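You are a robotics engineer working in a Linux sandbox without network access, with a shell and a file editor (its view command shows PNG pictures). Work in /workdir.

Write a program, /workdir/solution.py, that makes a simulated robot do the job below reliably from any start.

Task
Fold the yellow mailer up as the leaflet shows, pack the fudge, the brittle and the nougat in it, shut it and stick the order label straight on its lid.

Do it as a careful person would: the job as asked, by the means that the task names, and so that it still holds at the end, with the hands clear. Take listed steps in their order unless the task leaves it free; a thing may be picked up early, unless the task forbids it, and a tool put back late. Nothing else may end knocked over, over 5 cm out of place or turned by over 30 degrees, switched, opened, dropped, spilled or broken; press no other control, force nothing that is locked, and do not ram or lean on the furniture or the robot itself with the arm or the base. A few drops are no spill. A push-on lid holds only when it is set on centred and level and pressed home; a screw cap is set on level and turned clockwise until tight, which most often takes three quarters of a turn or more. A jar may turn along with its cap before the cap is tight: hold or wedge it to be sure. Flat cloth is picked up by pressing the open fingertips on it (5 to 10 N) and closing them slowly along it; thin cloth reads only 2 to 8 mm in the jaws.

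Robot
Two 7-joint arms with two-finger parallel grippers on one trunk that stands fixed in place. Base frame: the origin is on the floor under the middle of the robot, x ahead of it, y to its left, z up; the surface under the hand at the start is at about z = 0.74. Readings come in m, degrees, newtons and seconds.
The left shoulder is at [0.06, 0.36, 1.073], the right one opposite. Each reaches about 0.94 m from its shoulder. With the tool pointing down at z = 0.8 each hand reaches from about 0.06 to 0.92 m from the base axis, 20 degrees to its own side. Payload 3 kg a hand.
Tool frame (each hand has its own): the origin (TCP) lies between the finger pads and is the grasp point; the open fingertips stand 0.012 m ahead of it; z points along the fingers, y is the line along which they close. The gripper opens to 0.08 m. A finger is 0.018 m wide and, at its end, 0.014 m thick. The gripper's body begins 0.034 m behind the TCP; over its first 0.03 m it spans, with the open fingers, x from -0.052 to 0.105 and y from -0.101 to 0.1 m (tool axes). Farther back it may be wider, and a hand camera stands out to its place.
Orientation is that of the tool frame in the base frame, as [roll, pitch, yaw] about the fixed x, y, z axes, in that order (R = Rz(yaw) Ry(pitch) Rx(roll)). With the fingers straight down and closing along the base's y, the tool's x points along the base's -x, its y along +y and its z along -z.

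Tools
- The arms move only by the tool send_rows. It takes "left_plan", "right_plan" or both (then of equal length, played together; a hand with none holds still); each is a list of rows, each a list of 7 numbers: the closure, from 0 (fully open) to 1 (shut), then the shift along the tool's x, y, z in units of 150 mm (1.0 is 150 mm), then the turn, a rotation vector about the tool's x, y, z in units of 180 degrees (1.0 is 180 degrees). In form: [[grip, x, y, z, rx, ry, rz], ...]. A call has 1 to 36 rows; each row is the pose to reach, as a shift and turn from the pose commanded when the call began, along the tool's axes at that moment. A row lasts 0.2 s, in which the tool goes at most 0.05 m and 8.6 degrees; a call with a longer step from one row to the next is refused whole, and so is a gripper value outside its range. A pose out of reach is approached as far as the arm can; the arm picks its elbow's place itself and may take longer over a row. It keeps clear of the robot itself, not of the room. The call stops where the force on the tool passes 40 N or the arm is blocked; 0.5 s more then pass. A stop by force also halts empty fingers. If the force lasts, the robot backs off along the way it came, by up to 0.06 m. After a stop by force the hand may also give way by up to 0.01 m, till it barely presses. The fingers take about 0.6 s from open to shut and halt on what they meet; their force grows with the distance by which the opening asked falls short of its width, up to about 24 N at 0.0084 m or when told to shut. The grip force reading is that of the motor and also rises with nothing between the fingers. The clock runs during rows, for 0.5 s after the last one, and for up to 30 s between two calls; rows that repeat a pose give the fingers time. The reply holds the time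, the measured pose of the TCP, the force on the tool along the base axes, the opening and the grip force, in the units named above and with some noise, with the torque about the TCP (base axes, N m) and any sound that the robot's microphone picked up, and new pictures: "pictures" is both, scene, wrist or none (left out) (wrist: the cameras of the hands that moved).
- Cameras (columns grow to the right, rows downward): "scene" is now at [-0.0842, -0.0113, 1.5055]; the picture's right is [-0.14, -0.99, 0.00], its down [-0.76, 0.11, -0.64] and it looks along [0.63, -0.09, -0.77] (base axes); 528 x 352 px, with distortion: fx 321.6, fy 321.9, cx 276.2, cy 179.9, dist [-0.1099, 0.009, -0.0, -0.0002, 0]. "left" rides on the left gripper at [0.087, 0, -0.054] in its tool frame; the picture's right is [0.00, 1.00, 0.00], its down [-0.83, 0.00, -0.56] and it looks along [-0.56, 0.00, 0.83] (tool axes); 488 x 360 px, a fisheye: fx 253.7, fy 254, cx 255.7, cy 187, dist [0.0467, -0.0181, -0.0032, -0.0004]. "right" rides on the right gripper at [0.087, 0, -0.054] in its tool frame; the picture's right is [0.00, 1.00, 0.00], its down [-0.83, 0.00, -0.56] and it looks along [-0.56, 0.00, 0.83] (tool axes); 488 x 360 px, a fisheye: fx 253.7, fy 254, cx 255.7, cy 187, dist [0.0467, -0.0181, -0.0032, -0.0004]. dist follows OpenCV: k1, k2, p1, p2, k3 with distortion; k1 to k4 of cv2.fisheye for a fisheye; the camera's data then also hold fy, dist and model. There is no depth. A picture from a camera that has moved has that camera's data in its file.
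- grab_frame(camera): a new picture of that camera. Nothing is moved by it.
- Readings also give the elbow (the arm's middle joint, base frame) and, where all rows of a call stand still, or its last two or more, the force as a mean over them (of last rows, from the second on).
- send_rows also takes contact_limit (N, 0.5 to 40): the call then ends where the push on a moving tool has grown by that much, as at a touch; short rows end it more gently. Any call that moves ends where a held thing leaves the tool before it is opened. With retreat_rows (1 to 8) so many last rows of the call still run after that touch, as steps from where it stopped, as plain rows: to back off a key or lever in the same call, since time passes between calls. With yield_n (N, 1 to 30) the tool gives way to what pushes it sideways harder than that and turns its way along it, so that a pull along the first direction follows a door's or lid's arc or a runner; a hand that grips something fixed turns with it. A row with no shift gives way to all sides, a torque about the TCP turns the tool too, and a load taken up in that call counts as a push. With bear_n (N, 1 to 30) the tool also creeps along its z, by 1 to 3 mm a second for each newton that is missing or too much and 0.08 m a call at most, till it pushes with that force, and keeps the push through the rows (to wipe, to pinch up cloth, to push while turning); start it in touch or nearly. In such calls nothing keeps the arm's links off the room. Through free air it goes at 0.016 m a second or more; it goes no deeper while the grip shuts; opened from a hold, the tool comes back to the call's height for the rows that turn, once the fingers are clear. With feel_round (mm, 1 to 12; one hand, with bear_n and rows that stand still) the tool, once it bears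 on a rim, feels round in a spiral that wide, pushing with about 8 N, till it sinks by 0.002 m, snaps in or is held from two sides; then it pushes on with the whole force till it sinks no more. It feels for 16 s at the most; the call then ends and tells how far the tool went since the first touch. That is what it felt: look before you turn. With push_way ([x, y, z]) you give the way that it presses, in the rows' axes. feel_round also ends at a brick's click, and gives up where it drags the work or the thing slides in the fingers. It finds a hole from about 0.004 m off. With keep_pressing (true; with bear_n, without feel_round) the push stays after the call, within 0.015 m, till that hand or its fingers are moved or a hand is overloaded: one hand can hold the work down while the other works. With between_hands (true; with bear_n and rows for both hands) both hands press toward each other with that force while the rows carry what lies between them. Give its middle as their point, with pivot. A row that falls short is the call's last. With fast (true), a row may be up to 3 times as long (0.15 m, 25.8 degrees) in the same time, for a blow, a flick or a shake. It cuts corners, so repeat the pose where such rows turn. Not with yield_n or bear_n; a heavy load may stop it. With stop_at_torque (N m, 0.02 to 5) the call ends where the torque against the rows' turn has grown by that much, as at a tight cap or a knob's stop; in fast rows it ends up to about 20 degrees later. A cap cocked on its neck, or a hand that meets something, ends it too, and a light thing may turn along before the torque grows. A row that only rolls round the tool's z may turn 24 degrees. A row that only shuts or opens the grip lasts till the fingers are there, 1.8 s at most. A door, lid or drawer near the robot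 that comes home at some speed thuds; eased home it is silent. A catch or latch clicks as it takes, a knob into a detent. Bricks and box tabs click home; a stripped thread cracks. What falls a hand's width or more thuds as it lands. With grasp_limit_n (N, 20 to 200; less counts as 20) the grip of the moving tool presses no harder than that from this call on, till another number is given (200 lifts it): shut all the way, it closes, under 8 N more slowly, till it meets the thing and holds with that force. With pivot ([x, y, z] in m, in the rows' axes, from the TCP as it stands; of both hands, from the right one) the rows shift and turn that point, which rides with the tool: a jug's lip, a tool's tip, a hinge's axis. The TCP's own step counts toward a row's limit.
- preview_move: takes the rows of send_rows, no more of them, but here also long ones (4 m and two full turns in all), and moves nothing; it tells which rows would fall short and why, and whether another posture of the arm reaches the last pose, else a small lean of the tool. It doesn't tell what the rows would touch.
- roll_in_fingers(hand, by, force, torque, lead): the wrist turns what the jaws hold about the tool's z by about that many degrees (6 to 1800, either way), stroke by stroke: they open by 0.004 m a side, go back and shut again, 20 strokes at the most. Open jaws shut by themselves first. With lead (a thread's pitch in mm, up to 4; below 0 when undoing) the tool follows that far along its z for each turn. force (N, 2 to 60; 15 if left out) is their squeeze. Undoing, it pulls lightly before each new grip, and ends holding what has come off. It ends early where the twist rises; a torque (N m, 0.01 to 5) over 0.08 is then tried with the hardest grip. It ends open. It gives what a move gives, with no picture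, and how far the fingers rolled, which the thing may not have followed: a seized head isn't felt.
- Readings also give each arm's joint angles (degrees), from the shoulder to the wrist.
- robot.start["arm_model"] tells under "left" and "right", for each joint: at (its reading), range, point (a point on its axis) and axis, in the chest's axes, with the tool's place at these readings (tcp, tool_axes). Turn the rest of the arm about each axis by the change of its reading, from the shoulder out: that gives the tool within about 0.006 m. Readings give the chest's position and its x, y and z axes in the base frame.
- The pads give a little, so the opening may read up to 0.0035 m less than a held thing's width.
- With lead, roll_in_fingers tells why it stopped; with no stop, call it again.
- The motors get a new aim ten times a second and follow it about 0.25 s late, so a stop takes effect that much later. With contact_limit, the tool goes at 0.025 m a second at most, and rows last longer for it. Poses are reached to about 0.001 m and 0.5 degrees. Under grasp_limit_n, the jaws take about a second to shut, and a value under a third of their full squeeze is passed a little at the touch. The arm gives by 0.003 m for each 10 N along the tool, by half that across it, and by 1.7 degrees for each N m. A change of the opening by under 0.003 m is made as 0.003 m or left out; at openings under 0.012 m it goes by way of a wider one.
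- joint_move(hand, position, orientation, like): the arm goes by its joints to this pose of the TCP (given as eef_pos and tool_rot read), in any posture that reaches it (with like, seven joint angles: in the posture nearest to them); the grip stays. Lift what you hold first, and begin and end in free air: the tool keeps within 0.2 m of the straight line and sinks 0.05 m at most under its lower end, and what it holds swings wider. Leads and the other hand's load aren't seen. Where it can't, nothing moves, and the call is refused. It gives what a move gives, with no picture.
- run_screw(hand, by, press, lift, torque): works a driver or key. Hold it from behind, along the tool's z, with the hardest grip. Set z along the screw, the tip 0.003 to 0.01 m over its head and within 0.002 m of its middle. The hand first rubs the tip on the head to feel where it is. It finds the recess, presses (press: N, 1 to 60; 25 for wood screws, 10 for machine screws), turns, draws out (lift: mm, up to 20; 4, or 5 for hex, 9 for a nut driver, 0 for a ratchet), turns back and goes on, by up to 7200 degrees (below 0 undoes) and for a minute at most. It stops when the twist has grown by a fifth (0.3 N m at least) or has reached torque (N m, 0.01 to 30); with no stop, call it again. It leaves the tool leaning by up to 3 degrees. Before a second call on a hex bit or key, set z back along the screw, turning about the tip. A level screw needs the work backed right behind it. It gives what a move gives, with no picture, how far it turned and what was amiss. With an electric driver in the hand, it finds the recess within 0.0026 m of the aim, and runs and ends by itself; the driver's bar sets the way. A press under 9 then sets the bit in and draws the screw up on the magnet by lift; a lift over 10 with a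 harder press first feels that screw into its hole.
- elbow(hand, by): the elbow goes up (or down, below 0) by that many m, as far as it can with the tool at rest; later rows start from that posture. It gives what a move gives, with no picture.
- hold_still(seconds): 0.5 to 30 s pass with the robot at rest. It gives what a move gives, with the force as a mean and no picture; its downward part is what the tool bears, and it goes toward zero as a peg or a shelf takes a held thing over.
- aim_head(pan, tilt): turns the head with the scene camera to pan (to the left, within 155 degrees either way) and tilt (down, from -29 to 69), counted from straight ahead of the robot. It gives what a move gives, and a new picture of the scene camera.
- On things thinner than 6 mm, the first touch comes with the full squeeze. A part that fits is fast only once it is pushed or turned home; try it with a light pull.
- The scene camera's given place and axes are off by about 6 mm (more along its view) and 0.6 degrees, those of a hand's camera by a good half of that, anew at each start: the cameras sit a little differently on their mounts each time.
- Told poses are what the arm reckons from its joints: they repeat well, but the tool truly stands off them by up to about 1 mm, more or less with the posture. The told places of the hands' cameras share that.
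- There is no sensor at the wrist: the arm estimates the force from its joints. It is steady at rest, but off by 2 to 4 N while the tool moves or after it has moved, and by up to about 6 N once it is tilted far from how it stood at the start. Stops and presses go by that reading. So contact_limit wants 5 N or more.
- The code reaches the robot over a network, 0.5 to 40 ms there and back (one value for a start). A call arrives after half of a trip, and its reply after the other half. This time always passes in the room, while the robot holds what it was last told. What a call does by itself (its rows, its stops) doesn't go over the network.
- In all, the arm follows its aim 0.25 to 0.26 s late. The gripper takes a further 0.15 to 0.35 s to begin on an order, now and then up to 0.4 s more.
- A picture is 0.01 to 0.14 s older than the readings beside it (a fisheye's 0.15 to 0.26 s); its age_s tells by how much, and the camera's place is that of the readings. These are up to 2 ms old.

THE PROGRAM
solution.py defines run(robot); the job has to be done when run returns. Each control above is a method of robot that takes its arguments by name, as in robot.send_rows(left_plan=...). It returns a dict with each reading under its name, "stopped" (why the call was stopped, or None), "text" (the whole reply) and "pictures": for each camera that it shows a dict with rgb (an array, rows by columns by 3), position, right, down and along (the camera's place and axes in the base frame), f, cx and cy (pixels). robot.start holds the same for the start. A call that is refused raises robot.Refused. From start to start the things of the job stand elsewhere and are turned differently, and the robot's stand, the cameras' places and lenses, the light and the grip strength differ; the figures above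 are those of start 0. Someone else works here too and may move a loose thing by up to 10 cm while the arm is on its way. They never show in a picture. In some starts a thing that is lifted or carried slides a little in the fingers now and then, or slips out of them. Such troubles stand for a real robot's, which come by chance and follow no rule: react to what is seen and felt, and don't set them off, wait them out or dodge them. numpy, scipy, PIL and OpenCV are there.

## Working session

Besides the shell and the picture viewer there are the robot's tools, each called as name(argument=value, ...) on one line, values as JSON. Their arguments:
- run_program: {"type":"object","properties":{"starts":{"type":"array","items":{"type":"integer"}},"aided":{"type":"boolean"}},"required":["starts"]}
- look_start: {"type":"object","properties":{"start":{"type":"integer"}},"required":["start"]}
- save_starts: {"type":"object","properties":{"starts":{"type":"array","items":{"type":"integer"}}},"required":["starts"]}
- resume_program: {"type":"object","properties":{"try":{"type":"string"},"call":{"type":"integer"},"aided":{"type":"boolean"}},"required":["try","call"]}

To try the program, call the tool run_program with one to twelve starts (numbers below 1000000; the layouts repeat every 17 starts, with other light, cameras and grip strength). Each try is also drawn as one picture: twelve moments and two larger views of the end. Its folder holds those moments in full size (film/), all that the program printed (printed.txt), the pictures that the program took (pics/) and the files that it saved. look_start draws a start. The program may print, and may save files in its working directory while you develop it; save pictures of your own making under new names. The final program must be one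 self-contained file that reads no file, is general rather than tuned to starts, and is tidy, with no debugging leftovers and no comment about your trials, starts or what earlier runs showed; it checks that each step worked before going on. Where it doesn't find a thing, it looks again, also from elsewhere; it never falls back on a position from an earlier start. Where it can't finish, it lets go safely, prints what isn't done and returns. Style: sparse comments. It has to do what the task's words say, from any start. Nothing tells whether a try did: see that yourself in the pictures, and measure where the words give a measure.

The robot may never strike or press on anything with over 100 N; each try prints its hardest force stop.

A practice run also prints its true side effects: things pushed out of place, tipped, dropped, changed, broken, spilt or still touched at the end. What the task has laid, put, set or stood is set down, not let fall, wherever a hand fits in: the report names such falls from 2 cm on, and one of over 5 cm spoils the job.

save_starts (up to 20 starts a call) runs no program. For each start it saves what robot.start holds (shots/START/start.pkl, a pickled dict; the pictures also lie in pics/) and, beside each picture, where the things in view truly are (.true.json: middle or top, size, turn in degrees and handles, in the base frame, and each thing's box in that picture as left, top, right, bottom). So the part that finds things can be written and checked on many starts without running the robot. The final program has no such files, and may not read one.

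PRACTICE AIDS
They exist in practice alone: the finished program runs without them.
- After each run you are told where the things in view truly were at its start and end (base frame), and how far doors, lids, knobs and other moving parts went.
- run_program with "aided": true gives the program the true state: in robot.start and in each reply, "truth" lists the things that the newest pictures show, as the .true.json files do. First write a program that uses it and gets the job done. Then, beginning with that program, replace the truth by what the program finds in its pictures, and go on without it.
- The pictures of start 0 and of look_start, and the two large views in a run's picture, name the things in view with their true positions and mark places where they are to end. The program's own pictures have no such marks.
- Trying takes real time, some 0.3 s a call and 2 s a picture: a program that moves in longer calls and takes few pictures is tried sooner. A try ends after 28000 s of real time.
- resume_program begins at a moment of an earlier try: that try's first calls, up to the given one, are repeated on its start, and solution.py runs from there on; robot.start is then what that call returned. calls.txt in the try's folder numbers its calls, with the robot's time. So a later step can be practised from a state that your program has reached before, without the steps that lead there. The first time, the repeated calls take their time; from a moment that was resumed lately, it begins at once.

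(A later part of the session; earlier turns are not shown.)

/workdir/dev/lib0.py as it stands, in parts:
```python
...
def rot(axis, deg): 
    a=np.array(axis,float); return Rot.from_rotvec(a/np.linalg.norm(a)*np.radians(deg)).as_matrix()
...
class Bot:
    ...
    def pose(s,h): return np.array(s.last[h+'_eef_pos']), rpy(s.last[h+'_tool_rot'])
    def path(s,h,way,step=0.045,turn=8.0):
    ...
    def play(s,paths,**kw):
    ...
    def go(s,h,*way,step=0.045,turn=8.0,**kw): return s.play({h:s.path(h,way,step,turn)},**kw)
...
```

View /workdir/v/a.png

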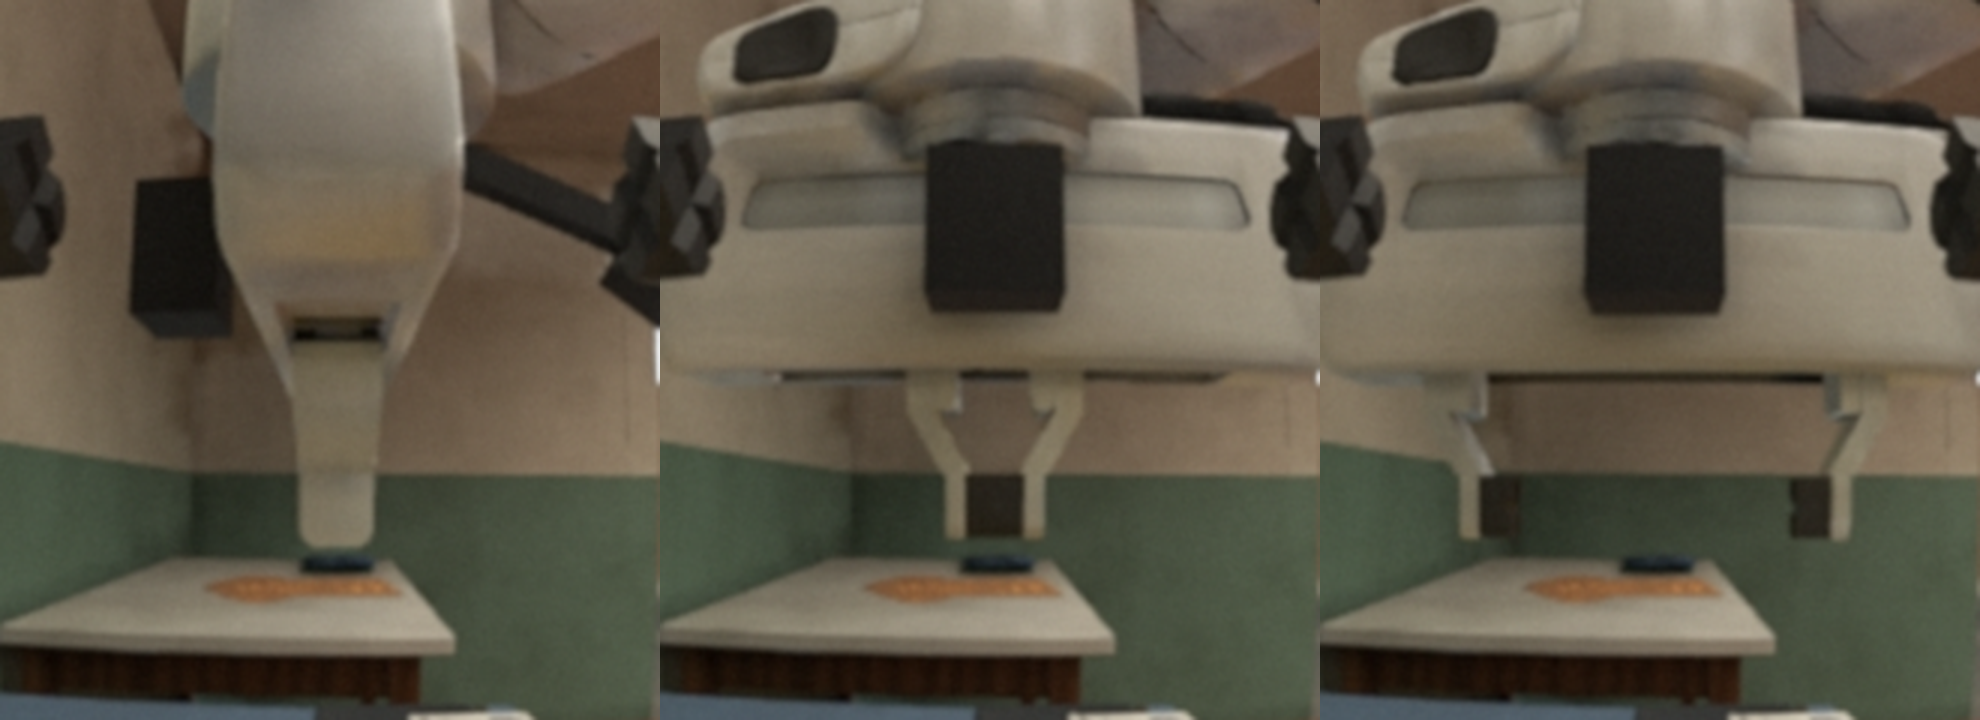

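```bash
cd /workdir; cat > dev/e3.py <<'E'
def angs(r,*keys):
    return {t['name'][14:]:t['now'] for t in r['truth'] if 'now' in t and any(k in t['name'] for k in keys)}
def box(r):
    t=[t for t in r['truth'] if t['name']=='yellow mailer'][0]; return t['centre'],t['yaw'],t['tilt']
def run(robot):
    import time
    b=Bot(robot)
    c,yaw,_=box(robot.start)
    B=rot([0,0,1],yaw); O=np.array([c[0],c[1],0.74])
    def P(u,v,h,az,pitch=0,roll=0,pt=(0,0,12)):
        # az: direction of tool x in the box frame
        R=B@rot([0,0,1],az)@np.diag([1.,-1,-1])@rot([0,1,0],pitch)@rot([1,0,0],roll)
        return O+B@np.array([u,v,h])/1000-R@np.array(pt)/1000,R
    def rep(tag):
        r=b.last; print(tag,r['time_s'],angs(r,'front'),box(r),'R',np.round(B.T@(np.array(r['right_eef_pos'])-O)*1000,1),r['right_contact_force'],'L',r['left_contact_force'])
    b.go('right',(*P(60,-140,150,-90),1.0))
    b.go('left',(*P(-130,35,150,-90,0,0),1.0))
    b.go('left',P(-70,40,60,-135,0,25,(0,14,12)),P(-70,40,8,-135,0,25,(0,14,12)))
    b.go('left',P(-70,40,-5,-135,0,25,(0,14,12)),step=0.003,contact_limit=6)
    p,R=b.cmd['left']; b.go('left',(p-[0,0,0.003],R)); rep('hold')
    b.go('right',P(60,-125,30,-90,pt=(-9,0,12)),P(60,-125,6,-90,pt=(-9,0,12)),pictures='both'); rep('pre')
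    b.go('right',P(60,-125,0.8,-90,pt=(-9,0,12))); rep('down')
    b.go('right',P(60,-110,0.8,-90,pt=(-9,0,12)),step=0.002,contact_limit=5); rep('touch')
    v=(B.T@(b.cmd['right'][0]-O))[1]*1000+9; print('edge',v)
    r0=-59-v-1.0
    for a0,a1 in ((0,10),(10,20),(20,35)):
        b.go('right',*[P(60,-59-r0*np.cos(np.radians(a)),0.8+r0*np.sin(np.radians(a)),-90,pt=(-9,0,12)) for a in np.linspace(a0,a1,4)]); rep('arc%d'%a1)
    b.go('right',P(60,-135,36,-90,pt=(-9,0,12)),pictures='wrist'); rep('off')
    b.last=robot.hold_still(seconds=2); rep('wait')
    b.go('right',P(60,-125,1.5,-90,pt=(-9,0,12)),P(60,-118,1.5,-90,pt=(-9,0,12)))
    b.go('right',P(60,-112,8,-90,pt=(-9,0,12)),P(60,-105,14,-90,pt=(-9,0,12)),P(60,-88,25,-90,pt=(-9,0,12)),step=0.005); rep('60')
    b.go('right',P(60,-120,20,-90,pt=(-9,0,12))); rep('off')
    for v,h in ((-61,35),(-38,38),(-20,24)):
        b.go('right',P(60,-100,15,-90,pt=(-9,0,12)),P(60,-80,30,-90,pt=(-9,0,12)),P(60,-61,38,-90,pt=(-9,0,12)),P(60,(v-61)/2,42,-90,pt=(-9,0,12)),P(60,v,h,-90,pt=(-9,0,12)),step=0.01); rep('push %d'%v)
        b.last=robot.hold_still(seconds=0.5); rep('still')
        b.go('right',P(60,-61,42,-90,pt=(-9,0,12)),P(60,-125,20,-90,pt=(-9,0,12)),step=0.015); rep('off')
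    b.last=robot.hold_still(seconds=5); rep('wait')
    robot.grab_frame(camera='right')
E
cat dev/lib0.py dev/e3.py > solution.py
```

```text
(no output)
```

run_program(starts=[1], aided=true)

```text
start 1: the program ran to its end; ended at 48 s after 27 calls; force stops 0; side effects: sw box is still touched; picture: runs/005_start1/film.png
truly, at the start (base frame, m): yellow mailer middle [0.448, 0.045, 0.741], turned -98.0 degrees; fudge middle [0.524, 0.357, 0.748], turned -118.0 degrees; yellow mailer inside top [0.452, 0.044, 0.743], turned -98.0 degrees; brittle middle [0.658, 0.246, 0.748], turned -119.0 degrees; nougat middle [0.367, 0.327, 0.748], turned 128.0 degrees; order label middle [0.411, -0.335, 0.815], turned -90.0 degrees; yellow mailer left inner wall middle [0.474, 0.236, 0.741], turned to 0.0 degrees (shut 90.0, open 0.0); yellow mailer left wall top middle [0.47, 0.204, 0.741], turned to 0.0 degrees (shut 90.0, open 0.0); yellow mailer left outer wall middle [0.466, 0.172, 0.741], turned to -0.0 degrees (shut 90.0, open 0.0); yellow mailer left back ear middle [0.551, 0.153, 0.741], turned to 0.0 degrees (shut 90.0, open 0.0); yellow mailer right lid wing middle [0.609, -0.087, 0.741], turned to 0.0 degrees (shut 90.0, open 0.0); yellow mailer right back ear middle [0.519, -0.087, 0.741], turned to 0.0 degrees (shut 90.0, open 0.0); yellow mailer left front ear middle [0.378, 0.176, 0.741], turned to -0.0 degrees (shut 90.0, open 0.0); yellow mailer lid middle [0.622, 0.021, 0.741], turned to -0.0 degrees (shut 90.0, open 0.0); yellow mailer left lid wing middle [0.638, 0.129, 0.741], turned to 0.0 degrees (shut 90.0, open 0.0); yellow mailer tuck flap middle [0.705, 0.01, 0.741], turned to -0.0 degrees (shut 90.0, open 0.0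)
truly, at the end (base frame, m): yellow mailer middle [0.452, 0.045, 0.741], turned -97.0 degrees; fudge middle [0.524, 0.357, 0.748], turned -118.0 degrees; yellow mailer inside top [0.456, 0.044, 0.743], turned -97.0 degrees; brittle middle [0.658, 0.246, 0.748], turned -119.0 degrees; nougat middle [0.367, 0.327, 0.748], turned 128.0 degrees; order label middle [0.411, -0.335, 0.815], turned -90.0 degrees; yellow mailer left outer wall middle [0.468, 0.172, 0.742], turned to 0.0 degrees (shut 90.0, open 0.0); yellow mailer left back ear middle [0.553, 0.154, 0.742], turned to 0.0 degrees (shut 90.0, open 0.0); yellow mailer front wall middle [0.365, 0.055, 0.742], turned to 0.4 degrees (shut 90.0, open 0.0); yellow mailer back wall middle [0.54, 0.034, 0.741], turned to -0.0 degrees (shut 90.0, open 0.0); yellow mailer right front ear middle [0.351, -0.065, 0.742], turned to 0.0 degrees (shut 90.0, open 0.0); yellow mailer left wall top middle [0.472, 0.204, 0.742], turned to -0.0 degrees (shut 90.0, open 0.0); yellow mailer left front ear middle [0.38, 0.175, 0.742], turned to 0.0 degrees (shut 90.0, open 0.0); yellow mailer left inner wall middle [0.475, 0.236, 0.742], turned to -0.0 degrees (shut 90.0, open 0.0); yellow mailer left lid wing middle [0.641, 0.131, 0.742], turned to 0.0 degrees (shut 90.0, open 0.0); yellow mailer lid middle [0.626, 0.024, 0.741], turned to 0.0 degrees (shut 90.0, open 0.0)
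truly, parts that move: yellow mailer left inner wall turns from 90 (shut) to 0 (open) degrees: 0 at the start, 0 to 0 on the way, -0 at the end; yellow mailer left wall top turns from 90 (shut) to 0 (open) degrees: 0 at the start, 0 to 0 on the way, -0 at the end; yellow mailer left outer wall turns from 90 (shut) to 0 (open) degrees: -0 at the start, -0 to -0 on the way, 0 at the end; yellow mailer left back ear turns from 90 (shut) to 0 (open) degrees: 0 at the start, 0 to 0 on the way, 0 at the end; yellow mailer right lid wing turns from 90 (shut) to 0 (open) degrees: 0 at the start, 0 to 0 on the way, 0 at the end; yellow mailer right back ear turns from 90 (shut) to 0 (open) degrees: 0 at the start, 0 to 0 on the way, 0 at the end; yellow mailer left front ear turns from 90 (shut) to 0 (open) degrees: -0 at the start, -0 to -0 on the way, 0 at the end; yellow mailer lid turns from 90 (shut) to 0 (open) degrees: -0 at the start, -0 to -0 on the way, 0 at the end
1, 0.045, 0.741], -97.0, 0) R [  58.8 -113.2   44.1] [-1.4, 0.6, 0.6] L [-0.5, 1.5, 0.7]
off 17.6 {'front wall': 0.4, 'right front ear': 0.0, 'left front ear': 0.0} ([0.451, 0.045, 0.741], -97.0, 0) R [  59.8 -144.7   48.6] [0.1, -2.5, 0.1] L [-0.6, 1.3, 0.5]
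wait 20.2 {'front wall': 0.4, 'right front ear': 0.0, 'left front ear': 0.0} ([0.451, 0.045, 0.741], -97.0, 0) R [  59.8 -144.5   48.3] [0.2, -2.4, 0.2] L [-0.9, 1.6, 0.9]
60 23.5 {'front wall': 0.4, 'right front ear': 0.0, 'left front ear': 0.0} ([0.451, 0.045, 0.741], -97.0, 0) R [ 59.7 -97.   36.5] [0.0, -1.1, -0.8] L [-1.1, 2.4, 1.3]
off 24.2 {'front wall': 0.4, 'right front ear': 0.0, 'left front ear': 0.0} ([0.451, 0.045, 0.741], -97.0, 0) R [  59.5 -129.5   31.8] [-1.1, -2.9, -0.3] L [-0.4, 1.1, 0.8]
push -61 26.9 {'front wall': 0.4, 'right front ear': 0.0, 'left front ear': 0.0} ([0.451, 0.045, 0.741], -97.0, 0) R [ 59.3 -70.2  46.8] [0.5, -1.9, -0.3] L [-1.0, 1.9, 1.0]
still 28.0 {'front wall': 0.4, 'right front ear': 0.0, 'left front ear': 0.0} ([0.451, 0.045, 0.741], -97.0, 0) R [ 59.5 -70.4  46.7] [0.5, -1.8, -0.4] L [-0.8, 2.1, 1.1]
off 29.7 {'front wall': 0.4, 'right front ear': 0.0, 'left front ear': 0.0} ([0.451, 0.045, 0.741], -97.0, 0) R [  59.3 -134.3   32. ] [0.9, -2.0, -0.3] L [-0.3, 1.3, 0.8]
push -38 32.9 {'front wall': 0.4, 'right front ear': 0.0, 'left front ear': 0.0} ([0.451, 0.045, 0.741], -97.0, 0) R [ 59.8 -47.4  49.3] [1.2, -2.4, -0.6] L [-1.1, 1.2, 0.6]
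still 33.9 {'front wall': 0.4, 'right front ear': 0.0, 'left front ear': 0.0} ([0.451, 0.045, 0.741], -97.0, 0) R [ 59.5 -47.5  49.7] [1.2, -2.5, -0.5] L [-1.2, 1.5, 0.8]
off 35.8 {'front wall': 0.4, 'right front ear': 0.0, 'left front ear': 0.0} ([0.451, 0.045, 0.741], -97.0, 0) R [  59.4 -134.    31.6] [-1.4, -0.4, -0.1] L [-0.6, 0.9, 0.4]
push -20 39.4 {'front wall': 0.4, 'right front ear': 0.0, 'left front ear': 0.0} ([0.454, 0.045, 0.741], -97.0, 0) R [ 57.6 -32.6  38.2] [-9.9, 0.3, 4.6] L [9.6, -1.3, -4.2]
still 40.4 {'front wall': 0.4, 'right front ear': 0.0, 'left front ear': 0.0} ([0.454, 0.045, 0.741], -97.0, 0) R [ 57.6 -32.7  38.1] [-9.9, 0.3, 4.7] L [9.6, -1.1, -4.6]
off 42.5 {'front wall': 0.4, 'right front ear': 0.0, 'left front ear': 0.0} ([0.452, 0.045, 0.741], -97.0, 0) R [  59.8 -134.2   32.2] [-0.2, -1.8, -0.4] L [0.3, 0.8, 2.9]
wait 48.1 {'front wall': 0.4, 'right front ear': 0.0, 'left front ear': 0.0} ([0.452, 0.045, 0.741], -97.0, 0) R [  59.9 -134.2   32.3] [-0.2, -2.2, -0.6] L [-0.1, -0.2, 1.4]
```

```bash
cd /workdir; cd $(ls -d runs/* | tail -1); cat printed.txt | cut -c1-250
```

```text
STOP stopped in row 5 (left hand): the force on the tool changed by as much as was asked; the commanded pose now lies on the row's line, as far along as the tool got
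hold 8.7 {'left front ear': 0.0, 'front wall': 0.0, 'right front ear': 0.0} ([0.448, 0.045, 0.741], -98.0, 0) R [  60.3 -140.4  162. ] [1.4, -1.3, 0.8] L [-3.6, 0.4, 6.5]
pre 10.1 {'front wall': 0.0, 'right front ear': 0.0, 'left front ear': 0.0} ([0.448, 0.045, 0.741], -98.0, 0) R [  61.1 -134.4   18.5] [-0.3, -0.5, 0.1] L [-4.4, 0.5, 6.9]
down 10.8 {'front wall': 0.0, 'right front ear': 0.0, 'left front ear': 0.0} ([0.449, 0.045, 0.741], -98.0, 0) R [  60.6 -133.4   12.9] [-0.3, -1.4, 0.4] L [-3.3, 0.9, 6.4]
STOP stopped in row 8 (right hand): the force on the tool changed by as much as was asked; the commanded pose now lies on the row's line, as far along as the tool got
touch 12.9 {'front wall': 0.0, 'right front ear': 0.0, 'left front ear': 0.0} ([0.451, 0.045, 0.741], -97.0, 0) R [  61.1 -123.8   13.1] [-1.9, -3.0, -0.8] L [-0.4, 1.5, 0.8]
edge -114.79794854044904
arc10 14.2 {'front wall': 0.4, 'right front ear': 0.0, 'left front ear': 0.0} ([0.451, 0.045, 0.741], -97.0, 0) R [  59.9 -122.    22.5] [-1.5, -1.5, -0.2] L [-0.6, 1.6, 1.3]
arc20 15.6 {'front wall': 0.4, 'right front ear': 0.0, 'left front ear': 0.0} ([0.451, 0.045, 0.741], -97.0, 0) R [  59.8 -119.7   31.4] [0.1, -2.3, -0.2] L [-0.7, 1.6, 1.1]
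arc35 16.9 {'front wall': 0.4, 'right front ear': 0.0, 'left front ear': 0.0} ([0.451, 0.045, 0.741], -97.0, 0) R [  58.8 -113.2   44.1] [-1.4, 0.6, 0.6] L [-0.5, 1.5, 0.7]
off 17.6 {'front wall': 0.4, 'right front ear': 0.0, 'left front ear': 0.0} ([0.451, 0.045, 0.741], -97.0, 0) R [  59.8 -144.7   48.6] [0.1, -2.5, 0.1] L [-0.6, 1.3, 0.5]
wait 20.2 {'front wall': 0.4, 'right front ear': 0.0, 'left front ear': 0.0} ([0.451, 0.045, 0.741], -97.0, 0) R [  59.8 -144.5   48.3] [0.2, -2.4, 0.2] L [-0.9, 1.6, 0.9]
60 23.5 {'front wall': 0.4, 'right front ear': 0.0, 'left front ear': 0.0} ([0.451, 0.045, 0.741], -97.0, 0) R [ 59.7 -97.   36.5] [0.0, -1.1, -0.8] L [-1.1, 2.4, 1.3]
off 24.2 {'front wall': 0.4, 'right front ear': 0.0, 'left front ear': 0.0} ([0.451, 0.045, 0.741], -97.0, 0) R [  59.5 -129.5   31.8] [-1.1, -2.9, -0.3] L [-0.4, 1.1, 0.8]
push -61 26.9 {'front wall': 0.4, 'right front ear': 0.0, 'left front ear': 0.0} ([0.451, 0.045, 0.741], -97.0, 0) R [ 59.3 -70.2  46.8] [0.5, -1.9, -0.3] L [-1.0, 1.9, 1.0]
still 28.0 {'front wall': 0.4, 'right front ear': 0.0, 'left front ear': 0.0} ([0.451, 0.045, 0.741], -97.0, 0) R [ 59.5 -70.4  46.7] [0.5, -1.8, -0.4] L [-0.8, 2.1, 1.1]
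off 29.7 {'front wall': 0.4, 'right front ear': 0.0, 'left front ear': 0.0} ([0.451, 0.045, 0.741], -97.0, 0) R [  59.3 -134.3   32. ] [0.9, -2.0, -0.3] L [-0.3, 1.3, 0.8]
push -38 32.9 {'front wall': 0.4, 'right front ear': 0.0, 'left front ear': 0.0} ([0.451, 0.045, 0.741], -97.0, 0) R [ 59.8 -47.4  49.3] [1.2, -2.4, -0.6] L [-1.1, 1.2, 0.6]
still 33.9 {'front wall': 0.4, 'right front ear': 0.0, 'left front ear': 0.0} ([0.451, 0.045, 0.741], -97.0, 0) R [ 59.5 -47.5  49.7] [1.2, -2.5, -0.5] L [-1.2, 1.5, 0.8]
off 35.8 {'front wall': 0.4, 'right front ear': 0.0, 'left front ear': 0.0} ([0.451, 0.045, 0.741], -97.0, 0) R [  59.4 -134.    31.6] [-1.4, -0.4, -0.1] L [-0.6, 0.9, 0.4]
push -20 39.4 {'front wall': 0.4, 'right front ear': 0.0, 'left front ear': 0.0} ([0.454, 0.045, 0.741], -97.0, 0) R [ 57.6 -32.6  38.2] [-9.9, 0.3, 4.6] L [9.6, -1.3, -4.2]
still 40.4 {'front wall': 0.4, 'right front ear': 0.0, 'left front ear': 0.0} ([0.454, 0.045, 0.741], -97.0, 0) R [ 57.6 -32.7  38.1] [-9.9, 0.3, 4.7] L [9.6, -1.1, -4.6]
off 42.5 {'front wall': 0.4, 'right front ear': 0.0, 'left front ear': 0.0} ([0.452, 0.045, 0.741], -97.0, 0) R [  59.8 -134.2   32.2] [-0.2, -1.8, -0.4] L [0.3, 0.8, 2.9]
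wait 48.1 {'front wall': 0.4, 'right front ear': 0.0, 'left front ear': 0.0} ([0.452, 0.045, 0.741], -97.0, 0) R [  59.9 -134.2   32.3] [-0.2, -2.2, -0.6] L [-0.1, -0.2, 1.4]
```

```bash
cd /workdir; cat > dev/exp.py <<'E'
LOG=[]
def log(*a):
    LOG.append(' '.join(str(x) for x in a)); open('log.txt','w').write('\n'.join(LOG)+'\n')
def short(n): return ''.join(w[0] for w in n[14:].split())
def angs(r):
    return {short(t['name']):t['now'] for t in r['truth'] if 'now' in t}
def box(r):
    t=[t for t in r['truth'] if t['name']=='yellow mailer'][0]; return t['centre'],t['yaw'],t['tilt']
class X(Bot):
    def frame(s):
        c,yaw,_=box(s.last); s.B=rot([0,0,1],yaw); s.O=np.array([c[0],c[1],0.74])
    def P(s,u,v,h,az,pitch=0,roll=0,pt=(0,0,12)):
        R=s.B@rot([0,0,1],az)@np.diag([1.,-1,-1])@rot([0,1,0],pitch)@rot([1,0,0],roll)
        return s.O+s.B@np.array([u,v,h])/1000-R@np.array(pt)/1000,R
    def rep(s,tag):
        r=s.last; f=lambda h:(np.round(s.B.T@(np.array(r[h+'_eef_pos'])-s.O)*1000,1).tolist(),np.round(s.B.T@np.array(r[h+'_contact_force']),1).tolist())
        log(tag,r['time_s'],' '.join(f'{k}={v:.0f}' for k,v in angs(r).items() if abs(v)>0.5),*box(r),'R',*f('right'),'L',*f('left'),r['stopped'] or '',r.get('sound',''))
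    def press(s,h,n):
        R=s.cmd[h][1]
        s.go(h,(None,),(None,),(None,),(None,),(None,),(None,),bear_n=n,keep_pressing=True,push_way=list(map(float,R.T@[0,0,-1])))
        s.cmd[h]=s.pose(h)
    def still(s,t=0.5): s.last=s.r.hold_still(seconds=t)
E
cat > dev/e4.py <<'E'
def run(robot):
    import time
    b=X(robot); b.frame(); P=b.P; rep=b.rep; E=(-9,0,12); log(time.time())
    b.play({'right':b.path('right',[(*P(50,-140,150,-90),1.0)]),'left':b.path('left',[(*P(-130,35,150,-90,0,0),1.0)])})
    b.go('left',P(-50,25,60,-135,0,25,(0,14,12)),P(-50,25,10,-135,0,25,(0,14,12)),P(-50,25,4,-135,0,25,(0,14,12)))
    b.press('left',18); rep('hold'); log(b.last['text'][-400:])
    for k,sq in enumerate((1.0,2.0,3.0,4.5)):
        b.frame()
        b.go('right',P(50,-125,30,-90,pt=E),P(50,-125,6,-90,pt=E),P(50,-123,0.8,-90,pt=E),**({'pictures':'wrist'} if k==0 else {})); rep('pre')
        r0=58.5-sq
        b.go('right',P(50,-59-r0,0.8,-90,pt=E),step=0.002); rep('touch')
        for a0,a1 in ((0,10),(10,20),(20,35)):
            b.go('right',*[P(50,-59-r0*np.cos(np.radians(a)),0.8+r0*np.sin(np.radians(a)),-90,pt=E) for a in np.linspace(a0,a1,4)]); rep('arc%d'%a1)
            if angs(b.last).get('fw',0)<a1/3: break
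        ok=angs(b.last).get('fw',0)>15
        b.go('right',P(50,-135,36,-90,pt=E)); rep('off')
        if ok: break
    b.still(2); rep('wait')
    b.go('right',P(50,-125,1.0,-90,pt=E),P(50,-118,1.0,-90,pt=E))
    b.go('right',P(50,-112,5,-90,pt=E),P(50,-105,12,-90,pt=E),P(50,-88,25,-90,pt=E),step=0.005); rep('60')
    b.go('right',P(50,-120,20,-90,pt=E)); rep('off')
    for v,h in ((-61,35),(-42,38),(-28,24)):
        b.go('right',P(50,-120,5,-90,pt=E),P(50,-100,15,-90,pt=E),P(50,-80,30,-90,pt=E),P(50,-61,38,-90,pt=E),P(50,(v-61)/2,42,-90,pt=E),P(50,v,h,-90,pt=E),step=0.01); rep('push %d'%v)
        b.go('right',P(50,-61,42,-90,pt=E),P(50,-125,20,-90,pt=E),step=0.015); rep('off')
    b.still(5); rep('wait'); log(time.time())
E
cat dev/lib0.py dev/exp.py dev/e4.py > solution.py
```

```text
(no output)
```

run_program(starts=[1], aided=true)

```text
start 1: the program ran to its end; ended at 54 s after 30 calls; force stops 0; side effects: sw box is still touched; picture: runs/006_start1/film.png
truly, at the start (base frame, m): yellow mailer middle [0.448, 0.045, 0.741], turned -98.0 degrees; fudge middle [0.524, 0.357, 0.748], turned -118.0 degrees; yellow mailer inside top [0.452, 0.044, 0.743], turned -98.0 degrees; brittle middle [0.658, 0.246, 0.748], turned -119.0 degrees; nougat middle [0.367, 0.327, 0.748], turned 128.0 degrees; order label middle [0.411, -0.335, 0.815], turned -90.0 degrees; yellow mailer left inner wall middle [0.474, 0.236, 0.741], turned to 0.0 degrees (shut 90.0, open 0.0); yellow mailer left wall top middle [0.47, 0.204, 0.741], turned to 0.0 degrees (shut 90.0, open 0.0); yellow mailer left outer wall middle [0.466, 0.172, 0.741], turned to -0.0 degrees (shut 90.0, open 0.0); yellow mailer left back ear middle [0.551, 0.153, 0.741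], turned to 0.0 degrees (shut 90.0, open 0.0); yellow mailer right lid wing middle [0.609, -0.087, 0.741], turned to 0.0 degrees (shut 90.0, open 0.0); yellow mailer right back ear middle [0.519, -0.087, 0.741], turned to 0.0 degrees (shut 90.0, open 0.0); yellow mailer left front ear middle [0.378, 0.176, 0.741], turned to -0.0 degrees (shut 90.0, open 0.0); yellow mailer lid middle [0.622, 0.021, 0.741], turned to -0.0 degrees (shut 90.0, open 0.0); yellow mailer left lid wing middle [0.638, 0.129, 0.741], turned to 0.0 degrees (shut 90.0, open 0.0); yellow mailer tuck flap middle [0.705, 0.01, 0.741], turned to -0.0 degrees (shut 90.0, open 0.0)
truly, at the end (base frame, m): yellow mailer middle [0.456, 0.044, 0.741], turned -95.0 degrees; fudge middle [0.524, 0.357, 0.748], turned -118.0 degrees; yellow mailer inside top [0.46, 0.044, 0.743], turned -95.0 degrees; brittle middle [0.658, 0.246, 0.748], turned -119.0 degrees; nougat middle [0.367, 0.327, 0.748], turned 128.0 degrees; order label middle [0.411, -0.335, 0.815], turned -90.0 degrees; yellow mailer back wall middle [0.545, 0.036, 0.742], turned to 0.0 degrees (shut 90.0, open 0.0); yellow mailer front wall middle [0.368, 0.052, 0.742], turned to 1.3 degrees (shut 90.0, open 0.0); yellow mailer left outer wall middle [0.468, 0.172, 0.742], turned to 0.0 degrees (shut 90.0, open 0.0); yellow mailer left back ear middle [0.554, 0.157, 0.742], turned to 0.0 degrees (shut 90.0, open 0.0); yellow mailer right front ear middle [0.359, -0.068, 0.742], turned to 0.0 degrees (shut 90.0, open 0.0); yellow mailer left wall top middle [0.471, 0.205, 0.742], turned to -0.0 degrees (shut 90.0, open 0.0); yellow mailer left front ear middle [0.38, 0.173, 0.742], turned to 0.0 degrees (shut 90.0, open 0.0); yellow mailer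 left inner wall middle [0.474, 0.237, 0.742], turned to -0.0 degrees (shut 90.0, open 0.0); yellow mailer lid middle [0.631, 0.029, 0.742], turned to -0.0 degrees (shut 90.0, open 0.0); yellow mailer left lid wing middle [0.642, 0.137, 0.742], turned to 0.0 degrees (shut 90.0, open 0.0)
truly, parts that move: yellow mailer left inner wall turns from 90 (shut) to 0 (open) degrees: 0 at the start, 0 to 0 on the way, -0 at the end; yellow mailer left wall top turns from 90 (shut) to 0 (open) degrees: 0 at the start, 0 to 0 on the way, -0 at the end; yellow mailer left outer wall turns from 90 (shut) to 0 (open) degrees: -0 at the start, -0 to -0 on the way, 0 at the end; yellow mailer left back ear turns from 90 (shut) to 0 (open) degrees: 0 at the start, 0 to 0 on the way, 0 at the end; yellow mailer right lid wing turns from 90 (shut) to 0 (open) degrees: 0 at the start, 0 to 0 on the way, 0 at the end; yellow mailer right back ear turns from 90 (shut) to 0 (open) degrees: 0 at the start, 0 to 0 on the way, 0 at the end; yellow mailer left front ear turns from 90 (shut) to 0 (open) degrees: -0 at the start, -0 to -0 on the way, 0 at the end; yellow mailer lid turns from 90 (shut) to 0 (open) degrees: -0 at the start, -0 to -0 on the way, -0 at the end
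```

```bash
cd /workdir; cd $(ls -d runs/* | tail -1); ls; cat $(find . -name log.txt) | cut -c1-250
```

```text
calls.txt
film
film.png
log.txt
pics
printed.txt
solution.py
1798471603.8152156
hold 6.6  [0.448, 0.045, 0.741] -98.0 0 R [50.0, -140.3, 162.5] [1.2, 2.7, 1.0] L [-44.6, 20.1, 17.8] [-1.4, -6.0, 18.6]  
.55, -1.59, 0.92]
right_ft_torque: [0.09, 0.22, 0.15]
right_finger_gap: 0.0
right_grip_force: 16.5
right_joint angles: [34.9, 0.0, 22.2, 147.5, 0.5, 32.4, 64.8]
right_elbow: [0.105, -0.2911, 1.3889]
left joints allow a turn about the tool's z of: [220.0, -180.0]
chest position: [-0.0006, 0.0, 1.0732]
chest axes: [[1.0, 0.0, 0.0004], [0.0, 1.0, 0.0], [-0.0004, 0.0, 1.0]]
head pan, tilt: [2.8, 51.0]
pre 8.3  [0.448, 0.045, 0.741] -98.0 0 R [50.5, -132.1, 13.1] [2.3, 2.6, -0.2] L [-44.6, 20.1, 17.8] [-1.6, -5.2, 17.8]  
touch 9.7  [0.448, 0.045, 0.741] -98.0 0 R [50.4, -126.0, 13.4] [2.4, 0.9, -0.6] L [-44.5, 20.1, 17.8] [-1.6, -5.2, 18.1]  
arc10 11.0  [0.449, 0.045, 0.741] -98.0 0 R [50.6, -124.9, 22.8] [1.8, 0.1, -0.5] L [-44.6, 20.3, 17.8] [-1.9, -5.2, 18.2]  
off 11.9  [0.449, 0.045, 0.741] -98.0 0 R [50.2, -144.7, 47.8] [2.5, 0.7, -1.8] L [-44.6, 20.3, 17.8] [-1.8, -5.5, 18.9]  
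pre 13.1  [0.449, 0.045, 0.741] -98.0 0 R [50.1, -132.4, 12.5] [3.4, -0.3, 0.1] L [-44.4, 19.3, 17.9] [-1.0, -5.2, 18.5]  
touch 14.4  [0.449, 0.045, 0.741] -97.0 0 R [50.4, -125.8, 13.3] [2.6, -4.1, 0.5] L [-44.3, 19.8, 17.8] [-1.2, -2.9, 17.4]  
arc10 15.7 fw=1 [0.449, 0.045, 0.741] -97.0 0 R [50.2, -123.9, 22.9] [1.6, 0.0, -0.6] L [-44.3, 19.8, 17.8] [-1.4, -3.3, 17.3]  
off 16.5 fw=1 [0.449, 0.045, 0.741] -97.0 0 R [50.6, -144.1, 47.9] [0.2, -0.5, 0.0] L [-44.3, 19.8, 17.8] [-0.7, -3.1, 16.8]  
pre 17.6 fw=1 [0.449, 0.045, 0.741] -97.0 0 R [50.4, -132.2, 12.4] [2.3, 1.2, -0.4] L [-44.0, 20.7, 17.8] [-0.1, -3.0, 17.4]  
touch 19.2 fw=1 [0.45, 0.044, 0.741] -97.0 0 R [49.6, -125.1, 13.1] [1.2, -4.4, -0.1] L [-44.2, 21.1, 18.0] [0.5, -2.1, 17.1]  
arc10 20.5 fw=1 [0.451, 0.044, 0.741] -97.0 0 R [50.5, -123.0, 22.7] [3.1, -0.3, -2.1] L [-44.2, 21.3, 17.9] [0.2, -1.6, 17.0]  
off 21.2 fw=1 [0.451, 0.044, 0.741] -97.0 0 R [51.1, -143.7, 48.5] [3.3, 2.1, -0.4] L [-44.2, 21.3, 17.9] [0.8, -1.4, 15.5]  
pre 22.4 fw=1 [0.451, 0.044, 0.741] -97.0 0 R [50.5, -131.9, 13.1] [-0.1, -0.0, -1.4] L [-45.0, 19.2, 17.9] [1.5, -2.4, 17.3]  
touch 23.9  [0.452, 0.044, 0.741] -96.0 0 R [51.0, -124.5, 12.6] [3.3, -5.6, -0.4] L [-45.2, 20.2, 17.9] [-0.2, -0.5, 15.6]  
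arc10 25.3 fw=1 [0.453, 0.044, 0.741] -96.0 0 R [50.3, -121.6, 22.4] [2.3, 0.2, -1.0] L [-45.2, 20.5, 17.6] [-0.1, -0.2, 17.2]  
off 26.0 fw=1 [0.453, 0.044, 0.741] -96.0 0 R [51.1, -144.0, 48.3] [1.3, 0.7, 0.0] L [-45.2, 20.5, 17.6] [-0.0, 0.4, 16.7]  
wait 28.6 fw=1 [0.453, 0.044, 0.741] -96.0 0 R [50.9, -144.2, 48.1] [1.2, 0.7, 0.0] L [-45.2, 20.4, 17.7] [0.0, -0.2, 17.2]  
60 31.8 fw=1 [0.453, 0.044, 0.741] -96.0 0 R [50.4, -97.8, 36.9] [1.5, 1.7, -0.2] L [-45.2, 20.5, 17.6] [-0.1, -1.0, 17.4]  
off 32.6 fw=1 [0.453, 0.044, 0.741] -96.0 0 R [51.0, -128.6, 32.2] [2.5, 1.4, -0.8] L [-45.2, 20.5, 17.6] [1.1, -1.0, 16.4]  
push -61 35.7 fw=1 [0.453, 0.044, 0.741] -96.0 0 R [50.5, -70.3, 47.1] [-0.1, -0.3, 0.0] L [-45.2, 20.5, 17.6] [0.6, -1.0, 17.2]  
off 37.5 fw=1 [0.453, 0.044, 0.741] -96.0 0 R [50.5, -134.1, 31.8] [3.9, -0.4, 0.7] L [-45.2, 20.5, 17.6] [1.1, -0.1, 16.7]  
push -42 41.0 fw=1 [0.453, 0.044, 0.741] -96.0 0 R [49.5, -55.4, 51.7] [4.0, -9.5, 4.1] L [-45.5, 21.3, 17.2] [0.4, 1.7, 17.3]  
off 42.9 fw=1 [0.453, 0.044, 0.741] -96.0 0 R [50.4, -134.0, 32.5] [-0.1, -0.3, -1.6] L [-45.5, 20.9, 17.7] [-0.2, 1.6, 16.7]  
push -28 46.5 fw=1 [0.456, 0.044, 0.741] -95.0 0 R [48.8, -51.3, 47.7] [4.9, -16.4, 8.7] L [-46.1, 23.7, 17.0] [-0.2, 7.0, 18.4]  
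off 48.6 fw=1 [0.456, 0.044, 0.741] -95.0 0 R [50.6, -142.2, 40.8] [0.2, 0.1, 0.3] L [-46.2, 23.1, 17.5] [-2.6, 4.4, 17.6]  
wait 54.2 fw=1 [0.456, 0.044, 0.741] -95.0 0 R [50.5, -142.4, 41.0] [0.2, -0.3, 0.4] L [-46.0, 23.0, 17.6] [-3.0, 3.7, 17.9]  
1798471785.428982
```

```bash
cd /workdir; cat > dev/e5.py <<'E'
def run(robot):
    import time
    b=X(robot); b.frame(); P=b.P; rep=b.rep; log(time.time())
    pad=box(b.last)[1]>-90
    if pad: az,E,g,roll=180,(0,-40,12),0.0,0
    else: az,E,g,roll=-90,(-9,0,12),1.0,0
    if pad:
        az=0; E=(0,40,12); roll=-3.5   # tool y points to -v
        R=P(0,0,0,az,0,roll)[1]
        if (R@[0,1,0])[2]>0: roll=-roll
    Q=lambda v,h:P(30,v,h,az,0,roll,pt=E)
    b.play({'right':b.path('right',[(*Q(-160,150),g)]),'left':b.path('left',[P(-100,60,200,180),P(-20,50,120,90,0)])})
    pit=15
    if (b.B.T@P(0,0,0,90,pit)[1])[1,2]>0: pit=-pit
    u0,v0=(0,45) if not pad else (0,100)
    b.go('left',P(u0,v0,12,90,pit,0,(9,0,12)),P(u0,v0,4,90,pit,0,(9,0,12)))
    b.press('left',25); rep('hold')
    for k,n in enumerate((8,16)):
        b.frame()
        b.go('right',Q(-125,30),Q(-125,6),Q(-121,0.6),Q(-118,0.6),**({'pictures':'wrist'} if k==0 else {})); rep('pre')
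        way=list(map(float,b.cmd['right'][1].T@b.B@[0,1,0]))
        b.go('right',*[(None,)]*5,bear_n=n,push_way=way); b.cmd['right']=b.pose('right'); rep('touch')
        for dz in (1,2,4,8,10):
            p,R=b.cmd['right']
            b.go('right',(p+[0,0,dz/2000],R),(p+[0,0,dz/1000],R),bear_n=n,push_way=way); b.cmd['right']=b.pose('right'); rep('up%d'%dz)
            if dz>3 and angs(b.last).get('fw',0)<2: break
        ok=angs(b.last).get('fw',0)>15
        b.go('right',Q(-135,26)); rep('off')
        if ok: break
    if ok:
        b.go('right',Q(-125,1.0),Q(-118,1.0))
        b.go('right',Q(-112,5),Q(-105,12),Q(-88,25),step=0.005); rep('60')
        b.go('right',Q(-120,20)); rep('off')
        for v,h in ((-61,35),(-42,38),(-28,24)):
            b.go('right',Q(-100,15),Q(-80,30),Q(-61,38),Q((v-61)/2,42),Q(v,h),step=0.015); rep('push %d'%v)
            b.go('right',Q(-61,42),Q(-125,20),step=0.03); rep('off')
        b.still(3); rep('wait')
    log(time.time())
E
cat dev/lib0.py dev/exp.py dev/e5.py > solution.py
```

```text
(no output)
```

run_program(starts=[1,14], aided=true)

```text
start 1: the program ran to its end; ended at 22 s after 15 calls; force stops 1, the hardest at 40 N; side effects: sw box is still touched; picture: runs/007_start1/film.png
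truly, at the start (base frame, m): yellow mailer middle [0.448, 0.045, 0.741], turned -98.0 degrees; fudge middle [0.524, 0.357, 0.748], turned -118.0 degrees; yellow mailer inside top [0.452, 0.044, 0.743], turned -98.0 degrees; brittle middle [0.658, 0.246, 0.748], turned -119.0 degrees; nougat middle [0.367, 0.327, 0.748], turned 128.0 degrees; order label middle [0.411, -0.335, 0.815], turned -90.0 degrees; yellow mailer left inner wall middle [0.474, 0.236, 0.741], turned to 0.0 degrees (shut 90.0, open 0.0); yellow mailer left wall top middle [0.47, 0.204, 0.741], turned to 0.0 degrees (shut 90.0, open 0.0); yellow mailer left outer wall middle [0.466, 0.172, 0.741], turned to -0.0 degrees (shut 90.0, open 0.0); yellow mailer left back ear middle [0.551, 0.153, 0.741], turned to 0.0 degrees (shut 90.0, open 0.0); yellow mailer right lid wing middle [0.609, -0.087, 0.741], turned to 0.0 degrees (shut 90.0, open 0.0); yellow mailer right back ear middle [0.519, -0.087, 0.741], turned to 0.0 degrees (shut 90.0, open 0.0); yellow mailer left front ear middle [0.378, 0.176, 0.741], turned to -0.0 degrees (shut 90.0, open 0.0); yellow mailer lid middle [0.622, 0.021, 0.741], turned to -0.0 degrees (shut 90.0, open 0.0); yellow mailer left lid wing middle [0.638, 0.129, 0.741], turned to 0.0 degrees (shut 90.0, open 0.0); yellow mailer tuck flap middle [0.705, 0.01, 0.741], turned to -0.0 degrees (shut 90.0, open 0.0)
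truly, at the end (base frame, m): yellow mailer middle [0.46, 0.042, 0.741], turned -96.0 degrees; fudge middle [0.524, 0.357, 0.748], turned -118.0 degrees; yellow mailer inside top [0.464, 0.041, 0.743], turned -96.0 degrees; brittle middle [0.658, 0.246, 0.748], turned -119.0 degrees; nougat middle [0.367, 0.327, 0.748], turned 128.0 degrees; yellow mailer back wall middle [0.548, 0.032, 0.741], turned to -0.0 degrees (shut 90.0, open 0.0); yellow mailer front wall middle [0.372, 0.051, 0.742], turned to 0.0 degrees (shut 90.0, open 0.0); yellow mailer right front ear middle [0.36, -0.069, 0.742], turned to 0.0 degrees (shut 90.0, open 0.0); yellow mailer right outer wall middle [0.446, -0.086, 0.742], turned to 0.0 degrees (shut 90.0, open 0.0); yellow mailer left outer wall middle [0.473, 0.169, 0.742], turned to 0.0 degrees (shut 90.0, open 0.0); yellow mailer right back ear middle [0.534, -0.088, 0.742], turned to 0.0 degrees (shut 90.0, open 0.0); yellow mailer left back ear middle [0.559, 0.153, 0.742], turned to 0.0 degrees (shut 90.0, open 0.0); yellow mailer lid middle [0.634, 0.023, 0.742], turned to 0.0 degrees (shut 90.0, open 0.0); yellow mailer right wall top middle [0.443, -0.118, 0.742], turned to 0.0 degrees (shut 90.0, open 0.0); yellow mailer left wall top middle [0.477, 0.202, 0.742], turned to 0.0 degrees (shut 90.0, open 0.0); yellow mailer left front ear middle [0.386, 0.171, 0.742], turned to 0.0 degrees (shut 90.0, open 0.0)
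truly, parts that move: yellow mailer left inner wall turns from 90 (shut) to 0 (open) degrees: 0 at the start, 0 to 0 on the way, 0 at the end; yellow mailer left wall top turns from 90 (shut) to 0 (open) degrees: 0 at the start, 0 to 0 on the way, 0 at the end; yellow mailer left outer wall turns from 90 (shut) to 0 (open) degrees: -0 at the start, -0 to -0 on the way, 0 at the end; yellow mailer left back ear turns from 90 (shut) to 0 (open) degrees: 0 at the start, 0 to 0 on the way, 0 at the end; yellow mailer right lid wing turns from 90 (shut) to 0 (open) degrees: 0 at the start, 0 to 0 on the way, 0 at the end; yellow mailer right back ear turns from 90 (shut) to 0 (open) degrees: 0 at the start, 0 to 0 on the way, 0 at the end; yellow mailer left front ear turns from 90 (shut) to 0 (open) degrees: -0 at the start, -0 to -0 on the way, 0 at the end; yellow mailer lid turns from 90 (shut) to 0 (open) degrees: -0 at the start, -0 to -0 on the way, 0 at the end
STOP stopped in row 2 (left hand): the force on the tool passed its limit at 40 N (the readings are from after the stop); the commanded pose is now the measured one

start 14: the program ran to its end; ended at 22 s after 15 calls; force stops 0; side effects: sw box back is still touched; picture: runs/007_start14/film.png
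truly, at the start (base frame, m): yellow mailer middle [0.534, 0.005, 0.741], turned -74.0 degrees; fudge middle [0.683, 0.345, 0.748], turned 5.0 degrees; yellow mailer inside top [0.538, 0.006, 0.743], turned -74.0 degrees; brittle middle [0.585, 0.244, 0.748], turned -4.0 degrees; nougat middle [0.494, 0.308, 0.748], turned -106.0 degrees; order label middle [0.578, -0.385, 0.815], turned -61.0 degrees; yellow mailer right front ear middle [0.483, -0.136, 0.741], turned to -0.0 degrees (shut 90.0, open 0.0); yellow mailer right outer wall middle [0.569, -0.118, 0.741], turned to -0.0 degrees (shut 90.0, open 0.0); yellow mailer right wall top middle [0.578, -0.15, 0.741], turned to 0.0 degrees (shut 90.0, open 0.0); yellow mailer right inner wall middle [0.587, -0.181, 0.741], turned to 0.0 degrees (shut 90.0, open 0.0); yellow mailer left inner wall middle [0.481, 0.191, 0.741], turned to 0.0 degrees (shut 90.0, open 0.0); yellow mailer left back ear middle [0.585, 0.145, 0.741], turned to 0.0 degrees (shut 90.0, open 0.0); yellow mailer left wall top middle [0.49, 0.159, 0.741], turned to 0.0 degrees (shut 90.0, open 0.0); yellow mailer front wall middle [0.449, -0.019, 0.741], turned to 0.0 degrees (shut 90.0, open 0.0); yellow mailer right back ear middle [0.651, -0.088, 0.741], turned to 0.0 degrees (shut 90.0, open 0.0); yellow mailer left lid wing middle [0.674, 0.158, 0.741], turned to 0.0 degrees (shut 90.0, open 0.0)
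truly, at the end (base frame, m): yellow mailer middle [0.541, 0.004, 0.742], turned -74.0 degrees; fudge middle [0.683, 0.345, 0.748], turned 5.0 degrees; yellow mailer inside top [0.544, 0.005, 0.743], turned -74.0 degrees; brittle middle [0.585, 0.244, 0.748], turned -4.0 degrees; nougat middle [0.494, 0.308, 0.748], turned -106.0 degrees; order label middle [0.578, -0.385, 0.815], turned -61.0 degrees; yellow mailer back wall middle [0.626, 0.029, 0.741], turned to -0.0 degrees (shut 90.0, open 0.0); yellow mailer front wall middle [0.456, -0.021, 0.742], turned to 0.5 degrees (shut 90.0, open 0.0); yellow mailer lid middle [0.709, 0.053, 0.741], turned to 0.0 degrees (shut 90.0, open 0.0); yellow mailer right front ear middle [0.491, -0.136, 0.742], turned to 0.0 degrees (shut 90.0, open 0.0); yellow mailer left back ear middle [0.59, 0.145, 0.742], turned to 0.0 degrees (shut 90.0, open 0.0); yellow mailer right back ear middle [0.658, -0.088, 0.742], turned to 0.0 degrees (shut 90.0, open 0.0); yellow mailer left lid wing middle [0.679, 0.158, 0.742], turned to 0.1 degrees (shut 90.0, open 0.0); yellow mailer right lid wing middle [0.741, -0.051, 0.742], turned to 0.1 degrees (shut 90.0, open 0.0); yellow mailer right outer wall middle [0.576, -0.119, 0.742], turned to 0.4 degrees (shut 90.0, open 0.0); yellow mailer left front ear middle [0.423, 0.096, 0.742], turned to 0.0 degrees (shut 90.0, open 0.0)
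truly, parts that move: yellow mailer right front ear turns from 90 (shut) to 0 (open) degrees: -0 at the start, -0 to -0 on the way, 0 at the end; yellow mailer right outer wall turns from 90 (shut) to 0 (open) degrees: -0 at the start, -0 to 0.4 on the way, 0.4 at the end; yellow mailer right wall top turns from 90 (shut) to 0 (open) degrees: 0 at the start, 0 to 0 on the way, 0 at the end; yellow mailer right inner wall turns from 90 (shut) to 0 (open) degrees: 0 at the start, 0 to 0 on the way, 0 at the end; yellow mailer left inner wall turns from 90 (shut) to 0 (open) degrees: 0 at the start, 0 to 0 on the way, 0 at the end; yellow mailer left back ear turns from 90 (shut) to 0 (open) degrees: 0 at the start, 0 to 0 on the way, 0 at the end; yellow mailer left wall top turns from 90 (shut) to 0 (open) degrees: 0 at the start, 0 to 0 on the way, 0 at the end; yellow mailer front wall turns from 90 (shut) to 0 (open) degrees: 0 at the start, 0 to 0.5 on the way, 0.5 at the end
```

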